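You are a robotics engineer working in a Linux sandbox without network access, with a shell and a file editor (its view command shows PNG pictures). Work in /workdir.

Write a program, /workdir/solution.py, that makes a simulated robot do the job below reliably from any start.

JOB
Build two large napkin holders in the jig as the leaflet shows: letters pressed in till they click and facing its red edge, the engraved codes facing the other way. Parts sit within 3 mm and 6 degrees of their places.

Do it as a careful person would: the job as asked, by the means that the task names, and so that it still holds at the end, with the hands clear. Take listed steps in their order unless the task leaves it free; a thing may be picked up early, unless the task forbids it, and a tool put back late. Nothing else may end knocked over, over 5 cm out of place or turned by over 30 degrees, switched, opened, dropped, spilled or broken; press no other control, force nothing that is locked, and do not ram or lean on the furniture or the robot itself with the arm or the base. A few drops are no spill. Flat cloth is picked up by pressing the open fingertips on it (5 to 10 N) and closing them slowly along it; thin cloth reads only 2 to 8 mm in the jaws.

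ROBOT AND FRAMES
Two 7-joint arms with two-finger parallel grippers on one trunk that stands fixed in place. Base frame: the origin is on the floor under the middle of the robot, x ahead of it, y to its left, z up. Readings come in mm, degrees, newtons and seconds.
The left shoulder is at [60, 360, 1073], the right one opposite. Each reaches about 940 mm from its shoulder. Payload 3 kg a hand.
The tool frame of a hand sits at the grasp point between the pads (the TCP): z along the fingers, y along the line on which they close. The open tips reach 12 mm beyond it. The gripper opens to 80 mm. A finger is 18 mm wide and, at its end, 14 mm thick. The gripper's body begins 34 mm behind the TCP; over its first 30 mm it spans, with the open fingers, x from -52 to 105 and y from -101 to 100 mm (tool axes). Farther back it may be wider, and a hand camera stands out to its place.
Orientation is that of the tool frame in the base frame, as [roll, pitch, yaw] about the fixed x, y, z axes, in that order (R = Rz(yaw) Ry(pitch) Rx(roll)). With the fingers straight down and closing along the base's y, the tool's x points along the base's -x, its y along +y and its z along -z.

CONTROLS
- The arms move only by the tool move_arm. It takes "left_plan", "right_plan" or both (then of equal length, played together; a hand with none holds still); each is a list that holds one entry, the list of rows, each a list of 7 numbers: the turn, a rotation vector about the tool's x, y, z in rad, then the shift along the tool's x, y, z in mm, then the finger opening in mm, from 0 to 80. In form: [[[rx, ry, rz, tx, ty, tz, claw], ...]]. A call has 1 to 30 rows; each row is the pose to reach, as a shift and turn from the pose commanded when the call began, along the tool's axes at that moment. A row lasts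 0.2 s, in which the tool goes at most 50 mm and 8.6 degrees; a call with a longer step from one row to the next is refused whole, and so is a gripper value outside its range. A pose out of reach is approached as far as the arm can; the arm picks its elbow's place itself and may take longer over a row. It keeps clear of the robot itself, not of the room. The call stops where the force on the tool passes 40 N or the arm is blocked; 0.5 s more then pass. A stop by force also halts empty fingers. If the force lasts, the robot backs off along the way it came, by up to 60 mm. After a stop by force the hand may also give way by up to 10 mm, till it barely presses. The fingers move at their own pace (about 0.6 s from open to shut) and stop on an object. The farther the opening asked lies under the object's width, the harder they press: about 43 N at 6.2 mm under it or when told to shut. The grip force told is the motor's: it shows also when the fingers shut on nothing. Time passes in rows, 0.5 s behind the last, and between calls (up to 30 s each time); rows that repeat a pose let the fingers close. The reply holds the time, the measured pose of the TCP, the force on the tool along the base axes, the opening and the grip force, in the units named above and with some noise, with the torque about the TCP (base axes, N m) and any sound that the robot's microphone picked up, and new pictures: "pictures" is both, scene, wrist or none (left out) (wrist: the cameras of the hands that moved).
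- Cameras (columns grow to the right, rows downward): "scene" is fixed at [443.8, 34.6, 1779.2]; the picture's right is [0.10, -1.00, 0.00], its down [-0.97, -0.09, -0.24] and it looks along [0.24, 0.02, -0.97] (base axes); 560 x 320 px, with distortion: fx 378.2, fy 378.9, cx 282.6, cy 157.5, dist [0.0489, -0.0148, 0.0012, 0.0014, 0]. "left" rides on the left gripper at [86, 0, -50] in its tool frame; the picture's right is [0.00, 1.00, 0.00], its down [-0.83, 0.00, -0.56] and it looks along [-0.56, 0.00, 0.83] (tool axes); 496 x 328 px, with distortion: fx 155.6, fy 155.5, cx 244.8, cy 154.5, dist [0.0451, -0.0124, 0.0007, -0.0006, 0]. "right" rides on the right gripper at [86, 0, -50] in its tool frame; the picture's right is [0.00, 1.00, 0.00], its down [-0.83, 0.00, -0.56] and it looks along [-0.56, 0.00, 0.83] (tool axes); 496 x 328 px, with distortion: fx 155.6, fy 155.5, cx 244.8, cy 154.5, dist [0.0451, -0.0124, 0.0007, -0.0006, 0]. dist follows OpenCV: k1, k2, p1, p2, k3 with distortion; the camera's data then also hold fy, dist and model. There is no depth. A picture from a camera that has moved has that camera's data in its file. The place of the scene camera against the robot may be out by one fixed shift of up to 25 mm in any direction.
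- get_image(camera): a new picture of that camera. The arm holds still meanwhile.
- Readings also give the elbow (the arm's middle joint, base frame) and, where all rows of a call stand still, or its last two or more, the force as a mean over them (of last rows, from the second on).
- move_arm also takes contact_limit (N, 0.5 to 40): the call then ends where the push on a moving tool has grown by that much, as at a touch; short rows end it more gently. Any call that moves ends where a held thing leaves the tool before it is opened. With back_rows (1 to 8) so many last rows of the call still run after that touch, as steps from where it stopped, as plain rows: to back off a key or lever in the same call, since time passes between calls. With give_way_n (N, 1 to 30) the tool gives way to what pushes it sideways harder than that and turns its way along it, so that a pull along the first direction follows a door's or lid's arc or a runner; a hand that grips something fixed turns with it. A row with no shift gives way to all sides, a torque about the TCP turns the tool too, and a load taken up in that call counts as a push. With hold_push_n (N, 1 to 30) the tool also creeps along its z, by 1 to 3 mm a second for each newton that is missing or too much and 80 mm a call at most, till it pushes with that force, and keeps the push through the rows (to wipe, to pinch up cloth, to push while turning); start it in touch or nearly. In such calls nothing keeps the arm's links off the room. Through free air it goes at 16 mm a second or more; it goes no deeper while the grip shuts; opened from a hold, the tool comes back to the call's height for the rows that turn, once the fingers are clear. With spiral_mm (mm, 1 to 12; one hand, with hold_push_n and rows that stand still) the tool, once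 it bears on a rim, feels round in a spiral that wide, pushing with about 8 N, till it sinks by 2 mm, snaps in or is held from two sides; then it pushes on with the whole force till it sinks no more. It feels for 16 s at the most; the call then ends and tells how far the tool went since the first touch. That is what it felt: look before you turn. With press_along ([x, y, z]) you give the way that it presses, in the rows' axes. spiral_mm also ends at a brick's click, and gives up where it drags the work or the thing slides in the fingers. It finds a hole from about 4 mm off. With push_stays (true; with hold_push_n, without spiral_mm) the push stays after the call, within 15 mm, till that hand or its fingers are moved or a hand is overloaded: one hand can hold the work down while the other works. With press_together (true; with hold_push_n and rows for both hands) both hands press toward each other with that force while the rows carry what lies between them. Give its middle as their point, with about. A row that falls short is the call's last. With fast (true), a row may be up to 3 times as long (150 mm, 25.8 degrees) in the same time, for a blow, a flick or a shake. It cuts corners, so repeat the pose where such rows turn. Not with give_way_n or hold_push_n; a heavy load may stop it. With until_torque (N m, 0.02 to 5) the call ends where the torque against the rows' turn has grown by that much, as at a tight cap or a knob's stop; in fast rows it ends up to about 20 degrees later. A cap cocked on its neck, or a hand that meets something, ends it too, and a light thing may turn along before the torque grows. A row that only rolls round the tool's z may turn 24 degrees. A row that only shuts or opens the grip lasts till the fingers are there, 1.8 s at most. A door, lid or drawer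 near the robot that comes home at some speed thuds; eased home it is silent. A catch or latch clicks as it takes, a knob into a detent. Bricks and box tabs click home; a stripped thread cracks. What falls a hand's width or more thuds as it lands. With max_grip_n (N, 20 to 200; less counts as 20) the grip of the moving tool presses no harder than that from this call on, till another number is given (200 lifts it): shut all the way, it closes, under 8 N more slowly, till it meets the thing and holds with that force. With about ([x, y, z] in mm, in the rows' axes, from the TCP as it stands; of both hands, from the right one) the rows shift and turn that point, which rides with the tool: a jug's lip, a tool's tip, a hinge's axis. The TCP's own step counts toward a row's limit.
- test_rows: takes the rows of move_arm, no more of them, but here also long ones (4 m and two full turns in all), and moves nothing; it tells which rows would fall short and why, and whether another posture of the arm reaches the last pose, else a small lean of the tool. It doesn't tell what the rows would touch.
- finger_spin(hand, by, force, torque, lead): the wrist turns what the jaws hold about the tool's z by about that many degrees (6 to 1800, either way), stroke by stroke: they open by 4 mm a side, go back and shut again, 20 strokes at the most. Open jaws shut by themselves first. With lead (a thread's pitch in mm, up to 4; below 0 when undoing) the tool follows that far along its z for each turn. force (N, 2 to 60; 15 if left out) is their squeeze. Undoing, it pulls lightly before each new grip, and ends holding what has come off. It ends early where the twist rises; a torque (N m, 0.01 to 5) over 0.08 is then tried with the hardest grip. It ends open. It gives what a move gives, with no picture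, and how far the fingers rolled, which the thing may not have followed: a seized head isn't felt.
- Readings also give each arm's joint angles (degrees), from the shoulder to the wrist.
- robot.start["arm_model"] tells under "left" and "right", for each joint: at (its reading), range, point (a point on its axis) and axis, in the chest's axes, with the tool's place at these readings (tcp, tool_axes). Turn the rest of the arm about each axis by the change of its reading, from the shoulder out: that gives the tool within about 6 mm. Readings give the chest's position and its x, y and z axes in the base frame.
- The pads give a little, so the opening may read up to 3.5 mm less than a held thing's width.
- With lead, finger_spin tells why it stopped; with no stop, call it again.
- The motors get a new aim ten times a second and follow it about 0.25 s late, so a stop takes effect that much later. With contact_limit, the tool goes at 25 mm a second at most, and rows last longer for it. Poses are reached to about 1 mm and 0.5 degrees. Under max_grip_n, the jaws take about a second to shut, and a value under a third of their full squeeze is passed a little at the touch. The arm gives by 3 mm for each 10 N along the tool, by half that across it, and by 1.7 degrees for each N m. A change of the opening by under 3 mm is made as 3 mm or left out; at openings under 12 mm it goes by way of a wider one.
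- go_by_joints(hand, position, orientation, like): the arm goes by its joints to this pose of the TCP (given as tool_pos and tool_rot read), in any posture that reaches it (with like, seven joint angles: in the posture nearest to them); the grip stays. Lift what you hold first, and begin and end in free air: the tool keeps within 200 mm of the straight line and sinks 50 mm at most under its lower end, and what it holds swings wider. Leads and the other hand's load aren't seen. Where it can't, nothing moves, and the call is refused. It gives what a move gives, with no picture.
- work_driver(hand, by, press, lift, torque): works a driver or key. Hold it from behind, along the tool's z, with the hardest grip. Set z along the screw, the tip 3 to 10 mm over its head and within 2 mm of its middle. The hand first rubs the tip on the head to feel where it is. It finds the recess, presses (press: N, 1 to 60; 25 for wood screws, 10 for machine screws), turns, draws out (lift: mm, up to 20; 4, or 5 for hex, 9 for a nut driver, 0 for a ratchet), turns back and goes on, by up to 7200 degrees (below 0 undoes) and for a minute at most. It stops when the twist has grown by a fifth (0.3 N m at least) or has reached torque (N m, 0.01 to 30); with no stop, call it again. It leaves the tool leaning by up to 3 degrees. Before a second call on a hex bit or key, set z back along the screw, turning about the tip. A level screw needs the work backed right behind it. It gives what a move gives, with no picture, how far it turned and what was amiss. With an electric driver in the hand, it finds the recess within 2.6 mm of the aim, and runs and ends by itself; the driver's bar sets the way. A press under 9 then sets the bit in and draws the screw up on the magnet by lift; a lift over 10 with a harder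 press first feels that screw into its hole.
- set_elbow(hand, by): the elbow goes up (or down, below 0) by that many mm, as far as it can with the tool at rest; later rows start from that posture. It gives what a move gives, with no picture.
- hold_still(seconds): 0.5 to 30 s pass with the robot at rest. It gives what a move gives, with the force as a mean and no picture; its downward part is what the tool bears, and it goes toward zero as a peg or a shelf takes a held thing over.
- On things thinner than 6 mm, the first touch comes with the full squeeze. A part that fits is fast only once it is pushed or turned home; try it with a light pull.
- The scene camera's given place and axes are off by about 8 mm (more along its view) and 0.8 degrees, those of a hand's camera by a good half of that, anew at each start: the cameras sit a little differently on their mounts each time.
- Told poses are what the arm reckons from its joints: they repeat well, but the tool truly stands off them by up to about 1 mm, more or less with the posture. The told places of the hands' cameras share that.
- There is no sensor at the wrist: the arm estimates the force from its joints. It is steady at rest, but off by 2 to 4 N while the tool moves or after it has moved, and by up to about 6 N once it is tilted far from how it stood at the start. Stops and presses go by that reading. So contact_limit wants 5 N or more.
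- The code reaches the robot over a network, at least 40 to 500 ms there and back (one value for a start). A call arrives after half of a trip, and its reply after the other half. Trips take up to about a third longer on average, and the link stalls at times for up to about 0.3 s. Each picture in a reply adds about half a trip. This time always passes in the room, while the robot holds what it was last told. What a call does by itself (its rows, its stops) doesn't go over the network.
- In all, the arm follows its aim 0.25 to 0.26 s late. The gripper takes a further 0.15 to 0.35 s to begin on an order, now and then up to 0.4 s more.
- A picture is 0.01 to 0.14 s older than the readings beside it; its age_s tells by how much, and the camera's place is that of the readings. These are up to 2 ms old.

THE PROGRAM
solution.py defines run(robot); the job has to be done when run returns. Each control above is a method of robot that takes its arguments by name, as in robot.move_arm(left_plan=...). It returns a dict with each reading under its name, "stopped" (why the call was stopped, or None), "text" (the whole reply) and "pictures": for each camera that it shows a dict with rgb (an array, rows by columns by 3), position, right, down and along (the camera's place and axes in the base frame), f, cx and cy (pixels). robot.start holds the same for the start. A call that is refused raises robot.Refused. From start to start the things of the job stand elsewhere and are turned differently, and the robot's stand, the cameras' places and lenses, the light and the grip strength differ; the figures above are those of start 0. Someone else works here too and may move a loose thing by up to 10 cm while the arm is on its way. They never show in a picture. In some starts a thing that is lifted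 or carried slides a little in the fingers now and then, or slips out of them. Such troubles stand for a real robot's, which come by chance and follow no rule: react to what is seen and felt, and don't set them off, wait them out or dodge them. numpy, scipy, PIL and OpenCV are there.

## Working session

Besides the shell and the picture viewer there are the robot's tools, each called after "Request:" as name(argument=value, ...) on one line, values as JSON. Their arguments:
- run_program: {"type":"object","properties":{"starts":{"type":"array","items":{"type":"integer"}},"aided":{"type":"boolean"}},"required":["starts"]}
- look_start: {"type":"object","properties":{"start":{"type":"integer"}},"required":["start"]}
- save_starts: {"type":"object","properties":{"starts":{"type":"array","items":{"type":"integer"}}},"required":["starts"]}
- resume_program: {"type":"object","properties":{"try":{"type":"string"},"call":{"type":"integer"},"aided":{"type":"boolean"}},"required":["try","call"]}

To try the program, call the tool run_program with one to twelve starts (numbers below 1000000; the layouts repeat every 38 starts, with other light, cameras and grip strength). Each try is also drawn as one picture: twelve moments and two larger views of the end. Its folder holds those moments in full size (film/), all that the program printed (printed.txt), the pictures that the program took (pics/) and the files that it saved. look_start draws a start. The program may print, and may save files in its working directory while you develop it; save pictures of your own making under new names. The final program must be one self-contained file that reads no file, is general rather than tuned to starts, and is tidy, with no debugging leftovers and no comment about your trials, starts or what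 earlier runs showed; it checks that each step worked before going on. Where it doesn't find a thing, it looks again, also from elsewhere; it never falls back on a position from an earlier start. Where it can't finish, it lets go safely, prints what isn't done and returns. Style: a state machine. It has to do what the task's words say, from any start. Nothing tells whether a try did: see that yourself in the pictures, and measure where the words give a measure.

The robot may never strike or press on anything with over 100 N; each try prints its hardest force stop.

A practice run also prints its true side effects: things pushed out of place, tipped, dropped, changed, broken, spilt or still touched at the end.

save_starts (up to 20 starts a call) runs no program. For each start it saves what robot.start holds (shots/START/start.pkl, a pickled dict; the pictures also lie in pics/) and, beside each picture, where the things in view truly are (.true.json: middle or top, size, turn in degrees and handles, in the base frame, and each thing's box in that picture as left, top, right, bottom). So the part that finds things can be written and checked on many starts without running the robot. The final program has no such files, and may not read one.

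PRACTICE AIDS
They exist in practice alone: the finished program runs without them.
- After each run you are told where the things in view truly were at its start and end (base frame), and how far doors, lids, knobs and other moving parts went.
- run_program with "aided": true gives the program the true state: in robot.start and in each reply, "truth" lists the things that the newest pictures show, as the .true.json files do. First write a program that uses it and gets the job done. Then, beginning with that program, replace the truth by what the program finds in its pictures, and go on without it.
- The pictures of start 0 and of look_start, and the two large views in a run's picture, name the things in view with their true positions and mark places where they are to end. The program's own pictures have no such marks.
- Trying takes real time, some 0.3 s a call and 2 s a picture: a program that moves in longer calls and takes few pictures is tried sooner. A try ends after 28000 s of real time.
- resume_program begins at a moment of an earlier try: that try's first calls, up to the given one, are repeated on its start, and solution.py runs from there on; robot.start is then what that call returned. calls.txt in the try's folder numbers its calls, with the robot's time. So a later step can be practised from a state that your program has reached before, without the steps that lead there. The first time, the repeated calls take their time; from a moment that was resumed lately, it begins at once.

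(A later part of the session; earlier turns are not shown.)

```bash
cd /workdir; python3 - <<'E'
import pickle
for s in range(38):
    d=pickle.load(open(f'shots/{s}/start.pkl','rb'))
    p=d['pictures']
    print(s,d['left_tool_pos'],d['left_tool_rot'],d['right_tool_pos'],d['right_tool_rot'],d['chest position'],'|',p['scene']['position'],p['scene']['f'],p['scene']['rgb'].shape,p['left']['f'],p['right']['f'],p['left']['rgb'].shape,p['left']['dist'][:2])
E
```

```text
0 [513.0, 328.0, 1081.5] [180.0, 0.0, 180.0] [488.0, -196.0, 1035.5] [180.0, 0.0, -180.0] [-0.1, -0.0, 1072.9] | [ 443.8   34.6 1779.2] 378.2 (320, 560, 3) 155.6 155.6 (328, 496, 3) [ 0.0451 -0.0124]
1 [482.5, 194.9, 1070.1] [-180.0, 0.0, -180.0] [622.8, -268.2, 1043.3] [180.0, 0.0, 180.0] [-0.1, -0.0, 1073.0] | [ 352.5  693.1 1420.6] 353.0 (320, 560, 3) 155.6 155.6 (328, 496, 3) [ 0.0451 -0.0124]
2 [621.9, 287.6, 1072.3] [-180.0, 0.0, 180.0] [594.3, -268.2, 1081.3] [180.0, 0.0, -180.0] [0.1, -0.1, 1073.0] | [ 427.6   86.1 1790.2] 281.9 (320, 560, 3) 155.6 155.6 (328, 496, 3) [ 0.0451 -0.0124]
3 [570.6, 266.9, 1014.2] [180.0, 0.0, -180.0] [586.8, -211.8, 1072.5] [180.0, 0.0, 179.9] [-0.1, -0.0, 1073.1] | [ 488.7 -113.1 1786.2] 315.6 (320, 560, 3) 155.6 155.6 (328, 496, 3) [ 0.0451 -0.0124]
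4 [574.2, 233.7, 1015.3] [-180.0, 0.0, -180.0] [528.4, -206.0, 1054.1] [-180.0, 0.0, -180.0] [-0.2, 0.1, 1073.0] | [ 570.2  209.8 1766. ] 365.1 (320, 560, 3) 155.6 155.6 (328, 496, 3) [ 0.0451 -0.0124]
5 [577.2, 386.5, 1027.4] [180.0, 0.0, 180.0] [551.7, -135.7, 999.5] [-180.0, 0.0, -180.0] [0.0, 0.1, 1073.0] | [ 340.3  121.5 1788.8] 304.3 (320, 560, 3) 155.6 155.6 (328, 496, 3) [ 0.0451 -0.0124]
6 [541.9, 187.1, 1031.4] [180.0, 0.0, 179.9] [551.0, -278.3, 983.8] [-180.0, 0.0, 180.0] [-0.1, 0.0, 1073.2] | [ 543.1   95.4 1813.1] 429.4 (320, 560, 3) 155.6 155.6 (328, 496, 3) [ 0.0451 -0.0124]
7 [543.8, 381.1, 1036.9] [-180.0, 0.0, 179.9] [559.7, -106.1, 998.2] [180.0, 0.0, 179.9] [0.2, -0.1, 1073.0] | [ 442.    12.  1791.2] 429.4 (320, 560, 3) 155.6 155.6 (328, 496, 3) [ 0.0451 -0.0124]
8 [461.7, 254.2, 1075.6] [-179.9, -0.1, -180.0] [470.8, -229.7, 1019.2] [-180.0, 0.0, 180.0] [-0.1, 0.0, 1072.9] | [ 422.4  181.8 1773.5] 429.4 (320, 560, 3) 155.6 155.6 (328, 496, 3) [ 0.0451 -0.0124]
9 [623.0, 140.7, 1036.6] [180.0, 0.0, -180.0] [555.6, -306.6, 1016.0] [-179.9, 0.0, -179.9] [-0.1, 0.1, 1073.0] | [ 247.  -195.4 2110.1] 429.4 (320, 560, 3) 155.6 155.6 (328, 496, 3) [ 0.0451 -0.0124]
10 [579.1, 233.6, 990.6] [180.0, 0.0, 179.9] [534.6, -202.5, 1035.6] [180.0, 0.0, 180.0] [-0.1, 0.0, 1072.9] | [ 535.6  -36.3 1802.7] 317.8 (320, 560, 3) 155.6 155.6 (328, 496, 3) [ 0.0451 -0.0124]
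11 [621.2, 232.2, 1080.8] [180.0, 0.0, -180.0] [541.8, -317.7, 1068.9] [-180.0, 0.0, -180.0] [0.1, 0.1, 1073.0] | [ 433.5   -9.4 1767. ] 309.9 (320, 560, 3) 155.6 155.6 (328, 496, 3) [ 0.0451 -0.0124]
12 [509.1, 401.4, 1008.7] [-180.0, 0.0, 180.0] [660.6, -148.2, 990.6] [-180.0, 0.0, 180.0] [-0.2, -0.0, 1073.0] | [ 451.9  313.  1750.2] 345.6 (320, 560, 3) 155.6 155.6 (328, 496, 3) [ 0.0451 -0.0124]
13 [624.9, 197.0, 1041.8] [180.0, 0.0, 180.0] [519.7, -333.5, 1058.6] [180.0, 0.0, -180.0] [0.0, -0.0, 1073.0] | [ 438.5 -316.9 1760.7] 310.8 (320, 560, 3) 155.6 155.6 (328, 496, 3) [ 0.0451 -0.0124]
14 [509.7, 173.6, 990.6] [-180.0, 0.0, -180.0] [563.5, -285.2, 1042.8] [180.0, 0.0, 180.0] [0.0, 0.0, 1073.0] | [ 540.3 -141.3 1787.6] 280.6 (320, 560, 3) 155.6 155.6 (328, 496, 3) [ 0.0451 -0.0124]
15 [658.0, 180.1, 1035.5] [180.0, 0.0, -180.0] [617.3, -307.9, 1055.6] [-180.0, 0.0, 180.0] [0.1, -0.2, 1073.0] | [ 370.  -126.  1766.9] 429.4 (320, 560, 3) 155.6 155.6 (328, 496, 3) [ 0.0451 -0.0124]
16 [551.8, 352.4, 1048.0] [-180.0, 0.0, 180.0] [482.0, -54.3, 992.5] [180.0, 0.0, -179.9] [-0.0, 0.2, 1073.1] | [ 496.3  146.5 1812.2] 285.5 (320, 560, 3) 155.6 155.6 (328, 496, 3) [ 0.0451 -0.0124]
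17 [507.9, 217.5, 1011.3] [179.9, -0.1, -180.0] [684.0, -144.0, 1069.0] [-180.0, 0.0, 180.0] [-0.1, -0.2, 1073.0] | [ 496.6 1120.9 1526.4] 429.4 (320, 560, 3) 155.6 155.6 (328, 496, 3) [ 0.0451 -0.0124]
18 [581.5, 258.2, 1017.6] [-180.0, 0.0, -180.0] [530.4, -205.4, 1068.7] [-179.9, 0.0, -179.8] [0.1, 0.1, 1072.9] | [ 557.2 -206.4 1775.6] 271.9 (320, 560, 3) 155.6 155.6 (328, 496, 3) [ 0.0451 -0.0124]
19 [602.2, 242.2, 1074.5] [-180.0, 0.0, -179.9] [494.7, -224.1, 1077.4] [180.0, -0.2, 179.8] [-0.1, 0.0, 1073.1] | [ 304.1   22.2 1784.7] 353.7 (320, 560, 3) 155.6 155.6 (328, 496, 3) [ 0.0451 -0.0124]
20 [553.9, 227.9, 998.1] [-180.0, 0.0, 180.0] [623.4, -266.5, 1076.7] [180.0, 0.0, -180.0] [0.2, 0.1, 1072.9] | [ 363.9  105.  1741.3] 331.8 (320, 560, 3) 155.6 155.6 (328, 496, 3) [ 0.0451 -0.0124]
21 [593.0, 276.1, 1082.7] [180.0, 0.0, 180.0] [604.1, -313.5, 1033.7] [-180.0, 0.0, -180.0] [-0.0, 0.1, 1073.1] | [ 275.9  -25.5 1747.6] 395.2 (320, 560, 3) 155.6 155.6 (328, 496, 3) [ 0.0451 -0.0124]
22 [483.2, 311.4, 1054.9] [-179.9, 0.2, -179.7] [527.1, -171.7, 992.8] [-180.0, 0.0, -180.0] [-0.1, 0.1, 1072.8] | [ 407.1 -113.8 1786.4] 301.5 (320, 560, 3) 155.6 155.6 (328, 496, 3) [ 0.0451 -0.0124]
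23 [665.6, 184.8, 1050.8] [180.0, 0.0, 180.0] [481.8, -282.1, 1056.2] [-180.0, 0.0, -180.0] [0.2, 0.2, 1073.0] | [ 300.   124.1 1753.2] 284.4 (320, 560, 3) 155.6 155.6 (328, 496, 3) [ 0.0451 -0.0124]
24 [560.6, 279.4, 1081.7] [-180.0, 0.0, 180.0] [595.3, -185.1, 1053.9] [-180.0, 0.0, 180.0] [0.2, 0.1, 1073.0] | [ 372.   -10.7 1760.5] 429.4 (320, 560, 3) 155.6 155.6 (328, 496, 3) [ 0.0451 -0.0124]
25 [498.8, 139.1, 1026.3] [180.0, 0.0, 180.0] [491.1, -207.7, 1045.0] [-180.0, 0.1, -180.0] [0.1, 0.1, 1072.8] | [ 606.6  -45.6 1790.2] 339.2 (320, 560, 3) 155.6 155.6 (328, 496, 3) [ 0.0451 -0.0124]
26 [547.4, 187.5, 994.8] [-180.0, -0.1, 180.0] [623.7, -309.9, 982.7] [180.0, 0.0, 180.0] [-0.1, -0.1, 1072.9] | [ 507.7 -113.3 1804.9] 392.1 (320, 560, 3) 155.6 155.6 (328, 496, 3) [ 0.0451 -0.0124]
27 [586.8, 316.7, 1071.1] [-179.9, -0.1, 179.9] [584.4, -166.5, 1051.1] [180.0, 0.0, 179.9] [0.1, 0.1, 1073.0] | [ 331.7  234.1 1732.6] 324.8 (320, 560, 3) 155.6 155.6 (328, 496, 3) [ 0.0451 -0.0124]
28 [516.0, 336.2, 1066.4] [180.0, 0.0, -180.0] [668.7, -131.6, 1085.8] [180.0, 0.1, -180.0] [0.0, -0.1, 1073.0] | [ 324.6  144.4 1741.5] 298.7 (320, 560, 3) 155.6 155.6 (328, 496, 3) [ 0.0451 -0.0124]
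29 [556.3, 301.7, 990.1] [-180.0, -0.1, 180.0] [659.0, -127.3, 1018.2] [-180.0, 0.0, 180.0] [-0.0, 0.1, 1073.1] | [ 411.8  160.9 1767.4] 324.3 (320, 560, 3) 155.6 155.6 (328, 496, 3) [ 0.0451 -0.0124]
30 [526.5, 197.1, 1041.3] [-180.0, 0.0, -180.0] [559.4, -240.7, 1080.4] [-180.0, 0.0, 180.0] [-0.0, 0.1, 1072.9] | [ 575.   -17.1 1795.3] 367.6 (320, 560, 3) 155.6 155.6 (328, 496, 3) [ 0.0451 -0.0124]
31 [459.9, 304.9, 1057.1] [-179.9, 0.1, 179.9] [560.8, -106.6, 977.8] [180.0, 0.0, 180.0] [0.1, 0.1, 1073.0] | [ 382.3   97.5 1790.6] 381.6 (320, 560, 3) 155.6 155.6 (328, 496, 3) [ 0.0451 -0.0124]
32 [611.3, 170.1, 1042.9] [180.0, 0.0, 180.0] [492.6, -255.8, 1056.9] [-180.0, 0.0, 179.9] [0.1, -0.1, 1073.1] | [ 570.5 -843.8 1435.2] 338.3 (320, 560, 3) 155.6 155.6 (328, 496, 3) [ 0.0451 -0.0124]
33 [578.1, 237.0, 998.3] [179.9, 0.0, 179.9] [486.5, -201.1, 1036.6] [179.9, 0.2, 179.7] [0.1, 0.0, 1073.0] | [ 286.5 -159.4 2105. ] 429.4 (320, 560, 3) 155.6 155.6 (328, 496, 3) [ 0.0451 -0.0124]
34 [520.6, 159.3, 996.9] [-180.0, 0.0, 180.0] [593.6, -233.4, 1009.6] [-180.0, 0.0, -180.0] [0.0, 0.0, 1072.9] | [ 594.2 -188.3 1790.1] 290.6 (320, 560, 3) 155.6 155.6 (328, 496, 3) [ 0.0451 -0.0124]
35 [479.1, 221.5, 1081.5] [-180.0, 0.0, 180.0] [485.6, -194.1, 1043.6] [180.0, 0.0, -180.0] [-0.2, 0.1, 1073.0] | [ 495.3 -183.5 1792.9] 280.2 (320, 560, 3) 155.6 155.6 (328, 496, 3) [ 0.0451 -0.0124]
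36 [635.2, 210.1, 1018.7] [179.8, 0.1, 179.7] [464.5, -264.6, 1068.3] [-179.9, 0.1, -179.9] [0.1, 0.1, 1073.1] | [ 282.4  124.1 1741.1] 279.7 (320, 560, 3) 155.6 155.6 (328, 496, 3) [ 0.0451 -0.0124]
37 [480.5, 197.7, 1004.0] [-180.0, 0.0, -180.0] [501.7, -268.4, 1042.9] [179.9, -0.1, 179.8] [-0.3, -0.0, 1073.2] | [ 482.9  -55.4 1796.7] 349.5 (320, 560, 3) 155.6 155.6 (328, 496, 3) [ 0.0451 -0.0124]
```

```bash
cd /workdir; mkdir -p dev; cat > dev/cam.py <<'E'
import numpy as np, cv2, json, pickle
from PIL import Image
def load(path):
    c=json.load(open(path.replace('.png','.json')))
    c={k:(np.array(v) if isinstance(v,list) else v) for k,v in c.items()}
    c['rgb']=np.array(Image.open(path).convert('RGB'))
    return c
def K(c): return np.array([[c['f'],0,c['cx']],[0,c['fy'],c['cy']],[0,0,1.]])
def Rc(c): return np.array([c['right'],c['down'],c['along']])
def proj(c,P):
    P=np.asarray(P,float); q=(P-c['position'])@Rc(c).T
    x=q[...,0]/q[...,2]; y=q[...,1]/q[...,2]; k1,k2,p1,p2,k3=c['dist']; r=x*x+y*y; d=1+k1*r+k2*r*r
    return np.stack([c['f']*(x*d+2*p1*x*y+p2*(r+2*x*x))+c['cx'], c['fy']*(y*d+p1*(r+2*y*y)+2*p2*x*y)+c['cy']],-1)
def ray(c,uv):
    p=cv2.undistortPointsIter(np.array(uv,float).reshape(-1,1,2),K(c),np.array(c['dist'],float),None,None,(3,30,1e-9)).reshape(-1,2)
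    return np.c_[p,np.ones(len(p))]@Rc(c)
def onz(c,uv,z):
    d=ray(c,uv); return c['position']+d*((z-c['position'][2])/d[:,2])[:,None]
def rect(c,o,ex,ey,w,h,s,interp=cv2.INTER_CUBIC):
    """plane view: o centre, ex image right, ey image down, w,h mm, s px/mm"""
    u=(np.arange(int(w*s))+.5)/s-w/2; v=(np.arange(int(h*s))+.5)/s-h/2
    P=np.array(o,float)+u[None,:,None]*np.array(ex,float)+v[:,None,None]*np.array(ey,float)
    m=proj(c,P).astype(np.float32)
    return cv2.remap(c['rgb'],m[...,0],m[...,1],interp)
def tri(cs,uvs):
    A=np.zeros((3,3));b=np.zeros(3)
    for c,uv in zip(cs,uvs):
        d=ray(c,[uv])[0];d/=np.linalg.norm(d);M=np.eye(3)-np.outer(d,d);A+=M;b+=M@c['position']
    return np.linalg.solve(A,b)
E
python3 - <<'E'
import sys; sys.path.insert(0,'/workdir/dev')
from cam import *
c=load('/workdir/shots/0/pics/000_scene.png')
print(onz(c,np.array([[643,225],[1060,217],[680,320],[1066,358],[1060,455],[665,415],[665,457],[827,472],[810,605],[645,590]])/3-1/3,742))
c=load('/workdir/shots/4/pics/000_scene.png')
print(onz(c,np.array([[147,162],[272,87]]),742))
E
```

```text
[[ 935.12859703  287.24705     742.        ]
 [ 983.00927919 -124.54713602  742.        ]
 [ 839.11092941  237.68185552  742.        ]
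 [ 835.77546279 -138.16681296  742.        ]
 [ 738.6248748  -137.39759995  742.        ]
 [ 742.08988849  239.30711576  742.        ]
 [ 701.06936749  233.74564204  742.        ]
 [ 701.14285362   79.88839855  742.        ]
 [ 575.05709624   82.84228486  742.        ]
 [ 574.43182872  234.92059234  742.        ]]
[[1020.99516957  339.56993074  742.        ]
 [ 969.3952655   -86.02097647  742.        ]]
```

View /workdir/runs/003_start4/pics/000_scene.png

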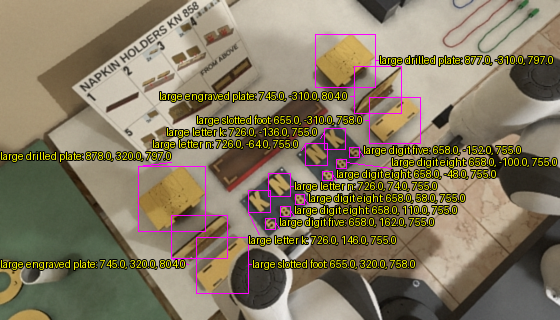

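```bash
cd /workdir; cat > dev/base.py <<'E'
import numpy as np, cv2, pickle, time
from scipy.spatial.transform import Rotation as Rot
DOWN=np.diag([-1.,1.,-1.])
def rz(a): return Rot.from_euler('z',a,degrees=True).as_matrix()
def ry(a): return Rot.from_euler('y',a,degrees=True).as_matrix()
def rx(a): return Rot.from_euler('x',a,degrees=True).as_matrix()
class Arm:
    def __init__(s,robot,hand):
        s.robot=robot; s.hand=hand; s.claw=float(np.clip(robot.start[hand+'_gripper_width'],0,80)); s.read(robot.start)
    def read(s,r):
        h=s.hand; s.r=r
        s.p=np.array(r[h+'_tool_pos']); s.R=Rot.from_euler('xyz',r[h+'_tool_rot'],degrees=True).as_matrix()
        s.F=np.array(r[h+'_ft_force']); s.w=r[h+'_gripper_width']; s.q=r[h+'_joint angles']; s.T=np.array(r[h+'_ft_torque'])
    def rows(s,p,R,claw,v=40,w=7,hold=0,n=None):
        rv=Rot.from_matrix(s.R.T@R).as_rotvec(); t=s.R.T@(np.array(p,float)-s.p)
        n=n or max(1,int(np.ceil(max(np.linalg.norm(t)/v,np.degrees(np.linalg.norm(rv))/w))))
        rows=[[*(rv*k/n),*(t*k/n),claw] for k in range(1,n+1)]
        return [[float(x) for x in r] for r in rows+[rows[-1]]*hold]
    def go(s,p=None,R=None,claw=None,v=40,w=7,hold=0,n=None,say=True,**kw):
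        p=s.p if p is None else np.array(p,float); R=s.R if R is None else R
        if claw is not None: s.claw=claw
        rows=s.rows(p,R,s.claw,v,w,hold,n)
        while len(rows)>30:
            s.read(s.robot.move_arm(**{s.hand+'_plan':[rows[:25]]})); rows=s.rows(p,R,s.claw,v,w,hold)
        r=s.robot.move_arm(**{s.hand+'_plan':[rows]},**kw); s.read(r)
        if say: print(s.hand,'t',r['time_s'],'aim',np.round(p,1),'err',np.round(s.p-p,1),'rot',np.round(np.degrees(Rot.from_matrix(s.R@R.T).as_rotvec()),2),'F',s.F,'w',s.w,'q',s.q,'stop',r['stopped'])
        return r
    def pic(s):
        r=s.robot.get_image(camera=s.hand); return r['pictures'][s.hand]
    def cam_at(s,c,R,**kw):
        s.go(np.array(c,float)-R@np.array([86,0,-50.]),R,**kw); return s.pic()
E
cat > dev/e1.py <<'E'
def run(robot):
    L=Arm(robot,'left'); R=Arm(robot,'right')
    R.go([480,-350,1050],DOWN)
    for c,a in [((700,30,1050),-20),((780,130,1000),-20),((790,20,1000),-20),((800,-80,1000),-20),((780,130,930),-20),((790,20,930),-20),((800,-80,930),-20)]:
        L.cam_at(c,ry(a)@DOWN,contact_limit=None) if 0 else L.cam_at(c,ry(a)@DOWN)
    print(L.r['text'])
E
cat dev/base.py dev/e1.py > solution.py
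```

```text
(no output)
```

Request:
run_program(starts=[33], aided=true)

```text
start 33: the program ran to its end; ended at 17 s after 15 calls; force stops 0; side effects: none; picture: runs/004_start33/film.png
truly, at the start (base frame, mm): large slotted foot middle [505.0, 320.0, 758.0], turned -90.0 degrees; large engraved plate middle [595.0, 320.0, 804.0], turned -90.0 degrees; large drilled plate middle [728.0, 320.0, 797.0], turned -90.0 degrees; large slotted foot middle [505.0, -310.0, 758.0], turned -90.0 degrees; large engraved plate middle [595.0, -310.0, 804.0], turned -90.0 degrees; large drilled plate middle [727.0, -310.0, 797.0], turned -90.0 degrees; large letter k middle [576.0, 146.0, 755.0], turned -90.0 degrees; large letter n middle [576.0, 74.0, 755.0], turned -90.0 degrees; large digit eight middle [508.0, 110.0, 755.0], turned -90.0 degrees; large digit five middle [508.0, 162.0, 755.0], turned -90.0 degrees; large digit eight middle [508.0, 58.0, 755.0], turned -90.0 degrees; large letter k middle [576.0, -136.0, 755.0], turned -90.0 degrees; large letter n middle [576.0, -64.0, 755.0], turned -90.0 degrees; large digit eight middle [508.0, -48.0, 755.0], turned -90.0 degrees; large digit five middle [508.0, -152.0, 755.0], turned -90.0 degrees; large digit eight middle [508.0, -100.0, 755.0], turned -90.0 degrees
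truly, at the end (base frame, mm): large slotted foot middle [505.0, 320.0, 758.0], turned -90.0 degrees; large engraved plate middle [595.0, 320.0, 804.0], turned -90.0 degrees; large drilled plate middle [728.0, 320.0, 797.0], turned -90.0 degrees; large slotted foot middle [505.0, -310.0, 758.0], turned -90.0 degrees; large engraved plate middle [595.0, -310.0, 804.0], turned -90.0 degrees; large drilled plate middle [727.0, -310.0, 797.0], turned -90.0 degrees; large letter k middle [576.0, 146.0, 755.0], turned -90.0 degrees; large letter n middle [576.0, 74.0, 755.0], turned -90.0 degrees; large digit eight middle [508.0, 110.0, 755.0], turned -90.0 degrees; large digit five middle [508.0, 162.0, 755.0], turned -90.0 degrees; large digit eight middle [508.0, 58.0, 755.0], turned -90.0 degrees; large letter k middle [576.0, -136.0, 755.0], turned -90.0 degrees; large letter n middle [576.0, -64.0, 755.0], turned -90.0 degrees; large digit eight middle [508.0, -48.0, 755.0], turned -90.0 degrees; large digit five middle [508.0, -152.0, 755.0], turned -90.0 degrees; large digit eight middle [508.0, -100.0, 755.0], turned -90.0 degrees
right t 1.6 aim [ 480. -350. 1050.] err [ 0.2 -0.3  0. ] rot [ 0.1  0.1 -0.1] F [-0.5  1.3 -1.7] w 80.1 q [4.7, -20.6, -3.3, 143.7, -1.2, 57.0, 2.4] stop None
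left t 4.1 aim [ 797.9   30.  1032.4] err [-0.7  0.1  0.3] rot [0.09 0.3  0.03] F [-0.3  0.   2.7] w 80.1 q [22.5, 41.8, 4.7, 67.9, -14.4, 53.3, 32.4] stop None
left t 6.4 aim [877.9 130.  982.4] err [ 0.6 -0.4  0.4] rot [-0.09 -0.3  -0.13] F [-0.2 -3.   3.1] w 80.1 q [14.2, 55.7, 4.6, 51.6, -11.5, 53.6, 21.4] stop None
left t 8.5 aim [887.9  20.  982.4] err [-6.6 65.2 -0.4] rot [-0.  -0.4  0. ] F [ 0.  -1.6  2.6] w 80.1 q [18.7, 71.7, 4.8, 22.6, -12.2, 66.8, 22.4] stop None
left t 10.2 aim [897.9 -80.  982.4] err [-1.760e+01  1.636e+02 -1.000e-01] rot [-0.  -0.4  0. ] F [-0.5 -0.8  2.2] w 80.1 q [18.9, 72.5, 4.8, 21.1, -12.3, 67.5, 22.5] stop None
left t 12.6 aim [877.9 130.  912.4] err [ 0.6 -1.3  0.3] rot [-0.28  0.1  -0.  ] F [ 0.2 -1.8  2.9] w 80.1 q [16.6, 60.1, -0.1, 53.7, -7.1, 47.1, 20.6] stop None
left t 14.6 aim [887.9  20.  912.4] err [-5.8 57.9 -0.7] rot [-0.19  0.1   0.03] F [-0.3 -0.5  2.4] w 80.1 q [20.3, 76.1, -0.8, 24.6, -6.7, 60.7, 22.7] stop None
left t 16.3 aim [897.9 -80.  912.4] err [-16.5 156.5  -0.7] rot [-0.19  0.1   0.13] F [-1.  -1.1  2.8] w 80.1 q [20.4, 75.9, -0.8, 24.9, -6.7, 60.5, 22.8] stop None
time_s: 16.3
left_tool_pos: [881.4, 76.5, 911.7]
left_tool_rot: [-179.8, 19.9, -179.8]
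left_ft_force: [-1.0, -1.1, 2.8]
left_ft_torque: [0.29, 0.18, 0.1]
left_gripper_width: 80.1
left_gripper_force: 0.1
left_joint angles: [20.4, 75.9, -0.8, 24.9, -6.7, 60.5, 22.8]
left_elbow: [366.0, 247.1, 1070.1]
left hand out of reach, approached as far as the arm can: row 1 (row 1: the arm is stretched; short by 38.0 mm and 0.0 degrees)
right_tool_pos: [479.7, -349.8, 1050.1]
right_tool_rot: [-180.0, -0.1, 179.9]
right_ft_force: [-1.2, 0.6, 0.5]
right_ft_torque: [-0.04, -0.38, 0.04]
right_gripper_width: 80.1
right_gripper_force: 0.1
right_joint angles: [4.7, -20.7, -3.1, 143.8, -1.4, 57.0, 2.6]
right_elbow: [26.1, -367.2, 1398.1]
left joints allow a turn about the tool's z of: [230.0, -100.0]
chest position: [0.1, 0.0, 1073.0]
chest axes: [[1.0, 0.0, 0.0], [0.0, 1.0, 0.0], [0.0, 0.0, 1.0]]
```

```bash
cd /workdir; ls runs/004_start33 runs/004_start33/pics; cat runs/004_start33/calls.txt; python3 -c "
from PIL import Image
import glob
fs=sorted(glob.glob('runs/004_start33/pics/*left.png'))
W=Image.new('RGB',(496*3,328*3))
for i,f in enumerate(fs): W.paste(Image.open(f),((i%3)*496,(i//3)*328))
W.save('v/a.png')"
```

```text
runs/004_start33:
calls.txt
film
film.png
pics
printed.txt
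solution.py

runs/004_start33/pics:
000_left.json
000_left.png
000_right.json
000_right.png
000_scene.json
000_scene.png
003_left.json
003_left.png
006_left.json
006_left.png
008_left.json
008_left.png
010_left.json
010_left.png
013_left.json
013_left.png
015_left.json
015_left.png
017_left.json
017_left.png
1 1.6 s move_arm
2 4.1 s move_arm
3 4.5 s get_image
4 6.4 s move_arm
5 6.8 s get_image
6 8.5 s move_arm
7 8.9 s get_image
8 10.2 s move_arm
9 10.7 s get_image
10 12.6 s move_arm
11 13.0 s get_image
12 14.6 s move_arm
13 15.0 s get_image
14 16.3 s move_arm
15 16.8 s get_image
```

View /workdir/v/a.png

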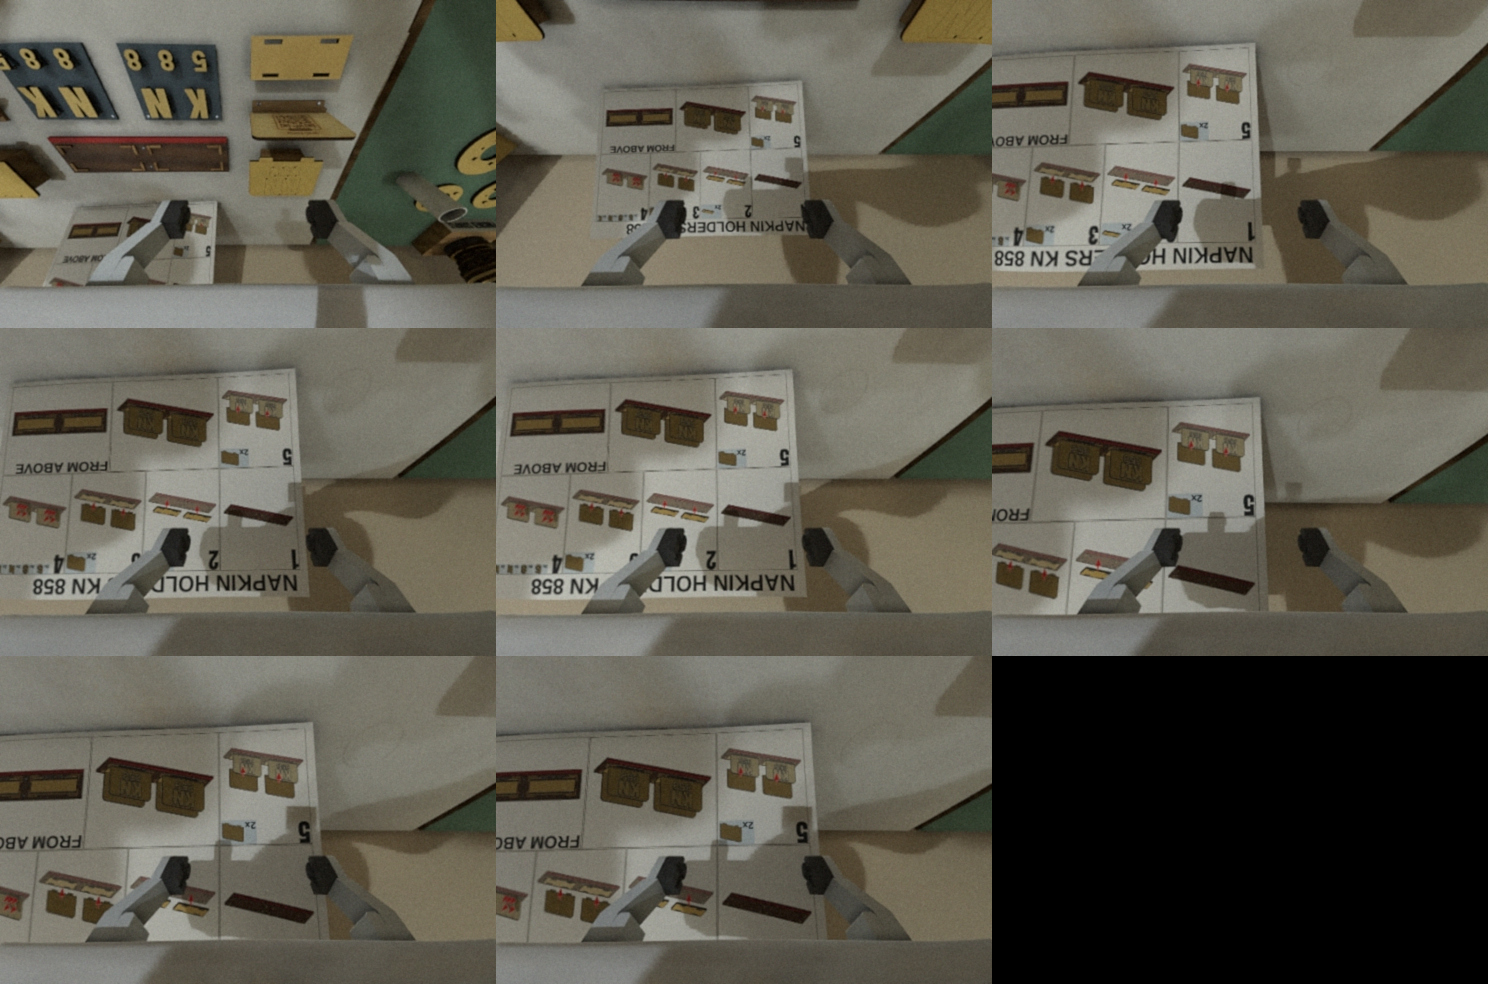

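```bash
cd /workdir; python3 -c "
from PIL import Image, ImageOps
W=Image.new('RGB',(1650,1900//1))
a=Image.open('runs/004_start33/pics/010_left.png').crop((0,30,330,280)).rotate(180).resize((1650,1250),Image.LANCZOS)
ImageOps.autocontrast(a).save('v/a.png')
a=Image.open('runs/004_start33/pics/017_left.png').crop((0,60,330,290)).rotate(180).resize((1650,1150),Image.LANCZOS)
ImageOps.autocontrast(a).save('v/b.png')
"
```

```text
(no output)
```

View /workdir/v/a.png

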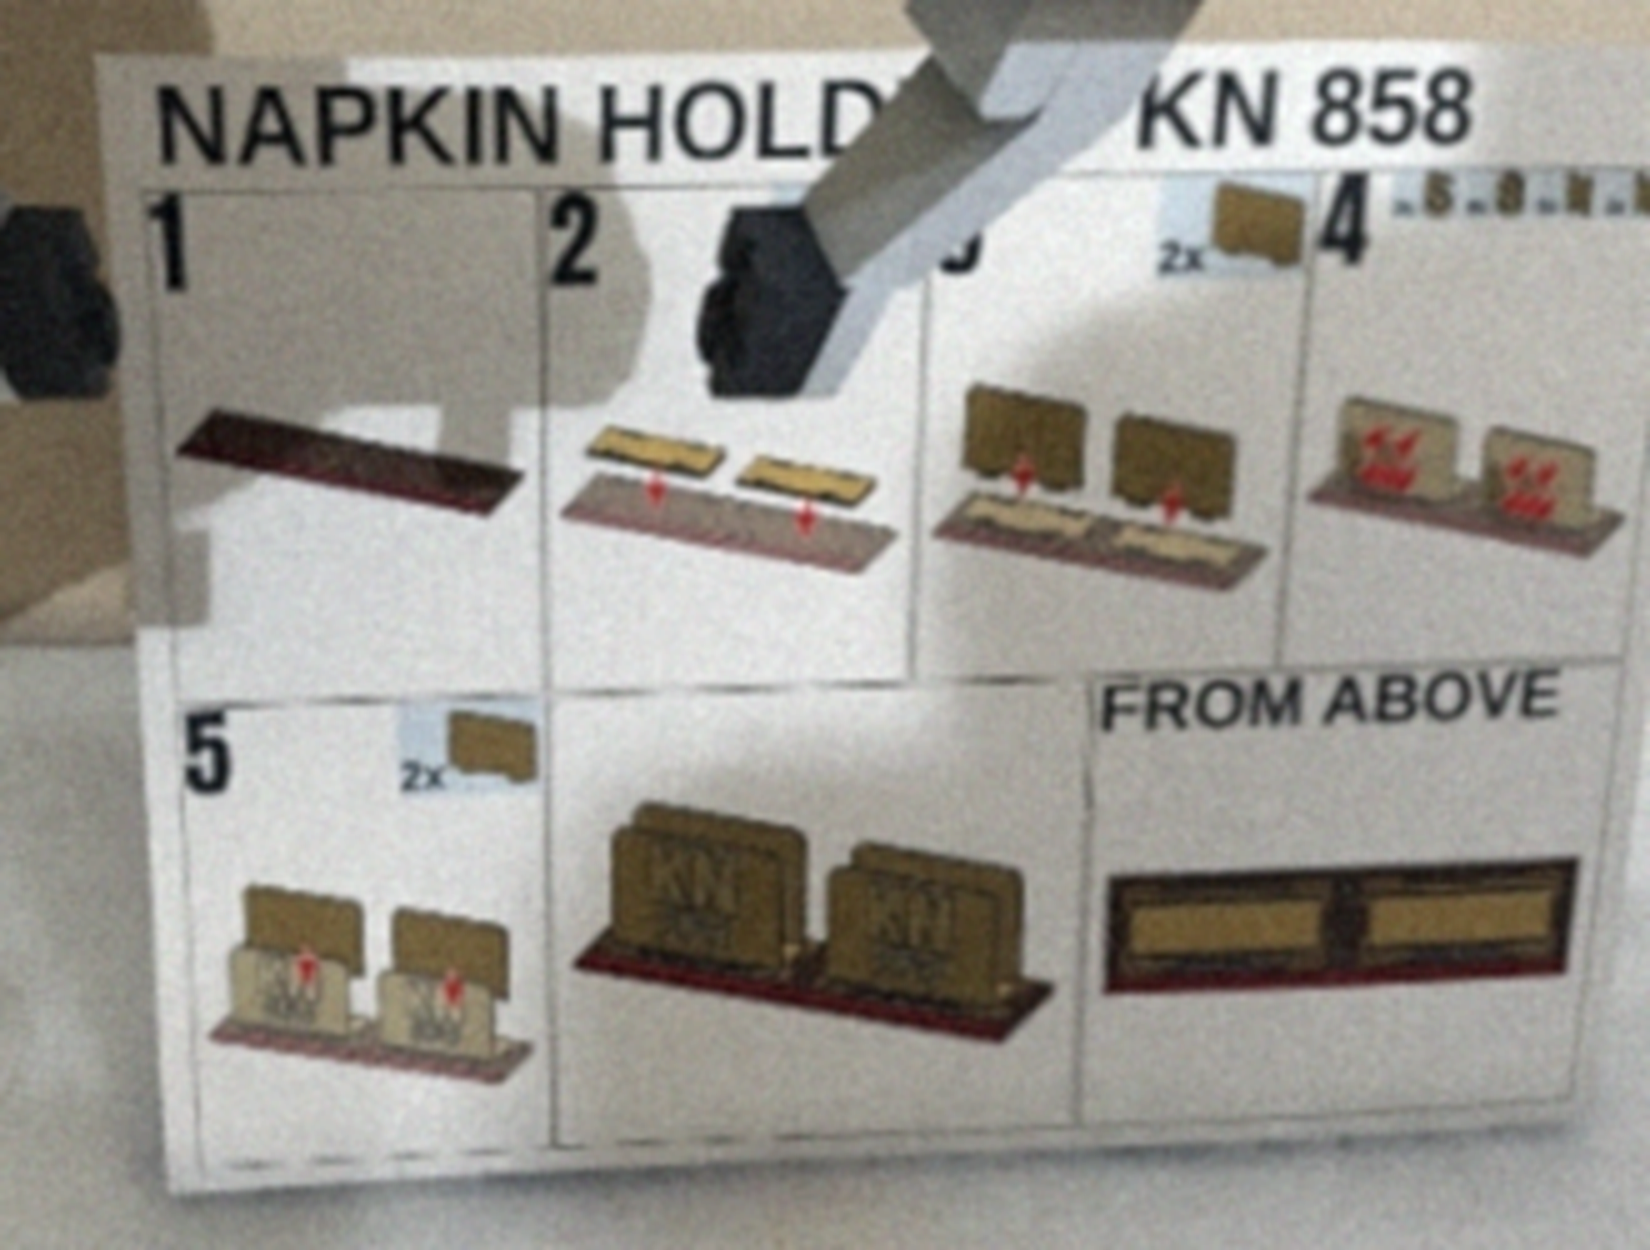

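```bash
cd /workdir; python3 -c "
from PIL import Image
import glob
for f in ['runs/004_start33/film.png']+sorted(glob.glob('runs/004_start33/film/*')): print(f,Image.open(f).size)
import numpy as np, cv2
for s in range(38):
    o=[]
    for c in ('left','right'):
        a=np.array(Image.open(f'shots/{s}/pics/000_{c}.png').convert('L')).astype(float)
        n=a-cv2.medianBlur(a.astype(np.uint8),5)
        g=cv2.GaussianBlur(a,(0,0),.5); gx=np.abs(np.diff(g,axis=1))
        o+=[round(a.mean()),round(n[300:320,100:400].std(),1),round(np.percentile(gx,99.8)/a.mean(),2)]
    print(s,o,end=' | ')
"
```

```text
runs/004_start33/film.png (1280, 1000)
runs/004_start33/film/00_0s.png (640, 400)
runs/004_start33/film/01_0s.png (640, 400)
runs/004_start33/film/02_6s.png (640, 400)
runs/004_start33/film/03_6s.png (640, 400)
runs/004_start33/film/04_6s.png (640, 400)
runs/004_start33/film/05_6s.png (640, 400)
runs/004_start33/film/06_13s.png (640, 400)
runs/004_start33/film/07_13s.png (640, 400)
runs/004_start33/film/08_13s.png (640, 400)
runs/004_start33/film/09_13s.png (640, 400)
runs/004_start33/film/10_17s.png (640, 400)
runs/004_start33/film/11_17s.png (640, 400)
0 [120, np.float64(0.7), np.float64(0.46), 143, np.float64(1.9), np.float64(0.37)] | 1 [91, np.float64(17.2), np.float64(0.57), 115, np.float64(0.8), np.float64(0.55)] | 2 [112, np.float64(2.5), np.float64(0.47), 132, np.float64(3.1), np.float64(0.58)] | 3 [124, np.float64(2.2), np.float64(0.35), 127, np.float64(4.9), np.float64(0.25)] | 4 [113, np.float64(7.6), np.float64(0.49), 131, np.float64(0.9), np.float64(0.35)] | 5 [106, np.float64(3.3), np.float64(0.4), 120, np.float64(1.7), np.float64(0.39)] | 6 [104, np.float64(0.8), np.float64(0.29), 105, np.float64(4.0), np.float64(0.43)] | 7 [145, np.float64(4.8), np.float64(0.33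), 146, np.float64(1.7), np.float64(0.28)] | 8 [99, np.float64(13.2), np.float64(0.48), 111, np.float64(9.7), np.float64(0.59)] | 9 [111, np.float64(17.6), np.float64(0.56), 145, np.float64(6.3), np.float64(0.4)] | 10 [105, np.float64(6.5), np.float64(0.64), 128, np.float64(4.7), np.float64(0.39)] | 11 [106, np.float64(6.6), np.float64(0.32), 119, np.float64(10.9), np.float64(0.51)] | 12 [125, np.float64(1.3), np.float64(0.64), 117, np.float64(3.7), np.float64(0.42)] | 13 [119, np.float64(14.0), np.float64(0.5), 115, np.float64(0.7), np.float64(0.35)] | 14 [99, np.float64(3.7), np.float64(0.47), 187, np.float64(13.1), np.float64(0.46)] | 15 [99, np.float64(5.4), np.float64(0.43), 115, np.float64(14.4), np.float64(0.47)] | 16 [102, np.float64(4.0), np.float64(0.4), 124, np.float64(2.4), np.float64(0.38)] | 17 [128, np.float64(5.5), np.float64(0.44), 126, np.float64(14.4), np.float64(0.41)] | 18 [96, np.float64(2.7), np.float64(0.39), 95, np.float64(7.9), np.float64(0.36)] | 19 [106, np.float64(1.4), np.float64(0.53), 93, np.float64(5.1), np.float64(0.58)] | 20 [99, np.float64(1.8), np.float64(0.42), 85, np.float64(0.9), np.float64(0.48)] | 21 [96, np.float64(2.5), np.float64(0.46), 112, np.float64(6.9), np.float64(0.48)] | 22 [99, np.float64(13.2), np.float64(0.52), 112, np.float64(2.9), np.float64(0.47)] | 23 [120, np.float64(1.0), np.float64(0.46), 123, np.float64(15.4), np.float64(0.49)] | 24 [92, np.float64(1.6), np.float64(0.55), 115, np.float64(19.2), np.float64(0.55)] | 25 [108, np.float64(5.7), np.float64(0.45), 143, np.float64(4.3), np.float64(0.25)] | 26 [123, np.float64(4.2), np.float64(0.43), 136, np.float64(5.8), np.float64(0.34)] | 27 [101, np.float64(14.4), np.float64(0.68), 113, np.float64(0.7), np.float64(0.43)] | 28 [107, np.float64(4.9), np.float64(0.32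), 131, np.float64(1.4), np.float64(0.39)] | 29 [114, np.float64(4.7), np.float64(0.35), 118, np.float64(1.9), np.float64(0.6)] | 30 [115, np.float64(1.2), np.float64(0.45), 107, np.float64(3.5), np.float64(0.33)] | 31 [105, np.float64(8.2), np.float64(0.42), 99, np.float64(1.4), np.float64(0.37)] | 32 [107, np.float64(0.7), np.float64(0.37), 114, np.float64(8.8), np.float64(0.39)] | 33 [98, np.float64(2.1), np.float64(0.43), 110, np.float64(8.0), np.float64(0.46)] | 34 [107, np.float64(5.0), np.float64(0.49), 114, np.float64(6.2), np.float64(0.36)] | 35 [104, np.float64(14.3), np.float64(0.59), 112, np.float64(5.5), np.float64(0.4)] | 36 [101, np.float64(0.8), np.float64(0.44), 102, np.float64(3.3), np.float64(0.41)] | 37 [123, np.float64(6.9), np.float64(0.43), 115, np.float64(4.1), np.float64(0.32)] | 
```

View /workdir/runs/004_start33/film.png

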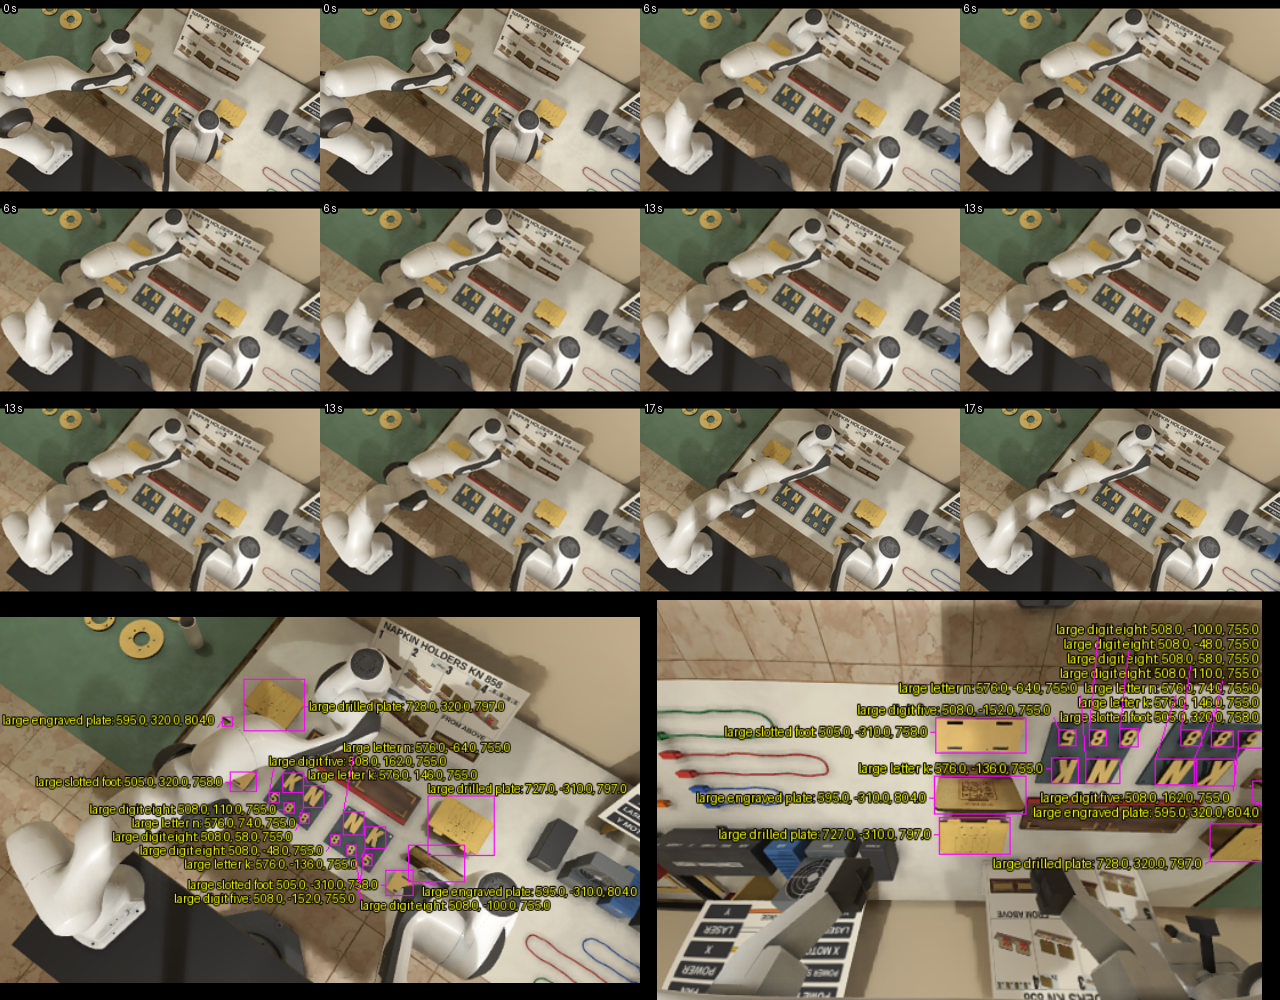

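```bash
cd /workdir; cat > dev/e2.py <<'E'
def run(robot):
    L=Arm(robot,'left'); R=Arm(robot,'right')
    R.go([450,-450,1050],DOWN)
    def v(p,Rm=DOWN):
        L.go(p,Rm,hold=1); L.pic()
    v([780,270,900]); v([775,270,830]); v([810,270,825]); v([800,270,870],ry(-15)@DOWN)
    L.go([728,270,920]); v([700,270,900],ry(20)@DOWN)
    v([640,270,900]); v([600,270,900]); v([560,270,885]); v([520,270,800]); v([500,270,790],ry(-30)@DOWN)
    L.go([500,270,850],DOWN); L.go([500,60,850])
    v([560,60,790]); v([620,60,790]); v([600,60,830]); v([520,60,780]); v([470,60,770],ry(-40)@DOWN)
    L.go([500,60,850],DOWN); v([730,45,790]); v([730,-45,820]); v([700,45,850])
    L.go([700,45,950]); L.go([600,400,950]); 
    Rs=rz(-90)@ry(-45)@DOWN
    v([728,420,900],Rs); v([728,400,820],Rs); v([600,400,820],Rs); v([505,400,800],Rs)
    print(L.r['text'])
E
cat dev/base.py dev/e2.py > solution.py
cat > dev/sheet.py <<'E'
import sys,glob
from PIL import Image, ImageDraw
fs=sys.argv[3:]; n=int(sys.argv[1]); s=float(sys.argv[2]); w,h=int(496*s),int(328*s)
W=Image.new('RGB',(w*n,h*((len(fs)+n-1)//n)))
for i,f in enumerate(fs):
    im=Image.open(f).convert('RGB').rotate(180 if 'scene' not in f and 'film' not in f else 0).resize((w,h),Image.LANCZOS); ImageDraw.Draw(im).text((4,4),f.split('/')[-1],fill=(255,0,0)); W.paste(im,((i%n)*w,(i//n)*h))
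W.save('/workdir/v/a.png')
E
```

```text
(no output)
```

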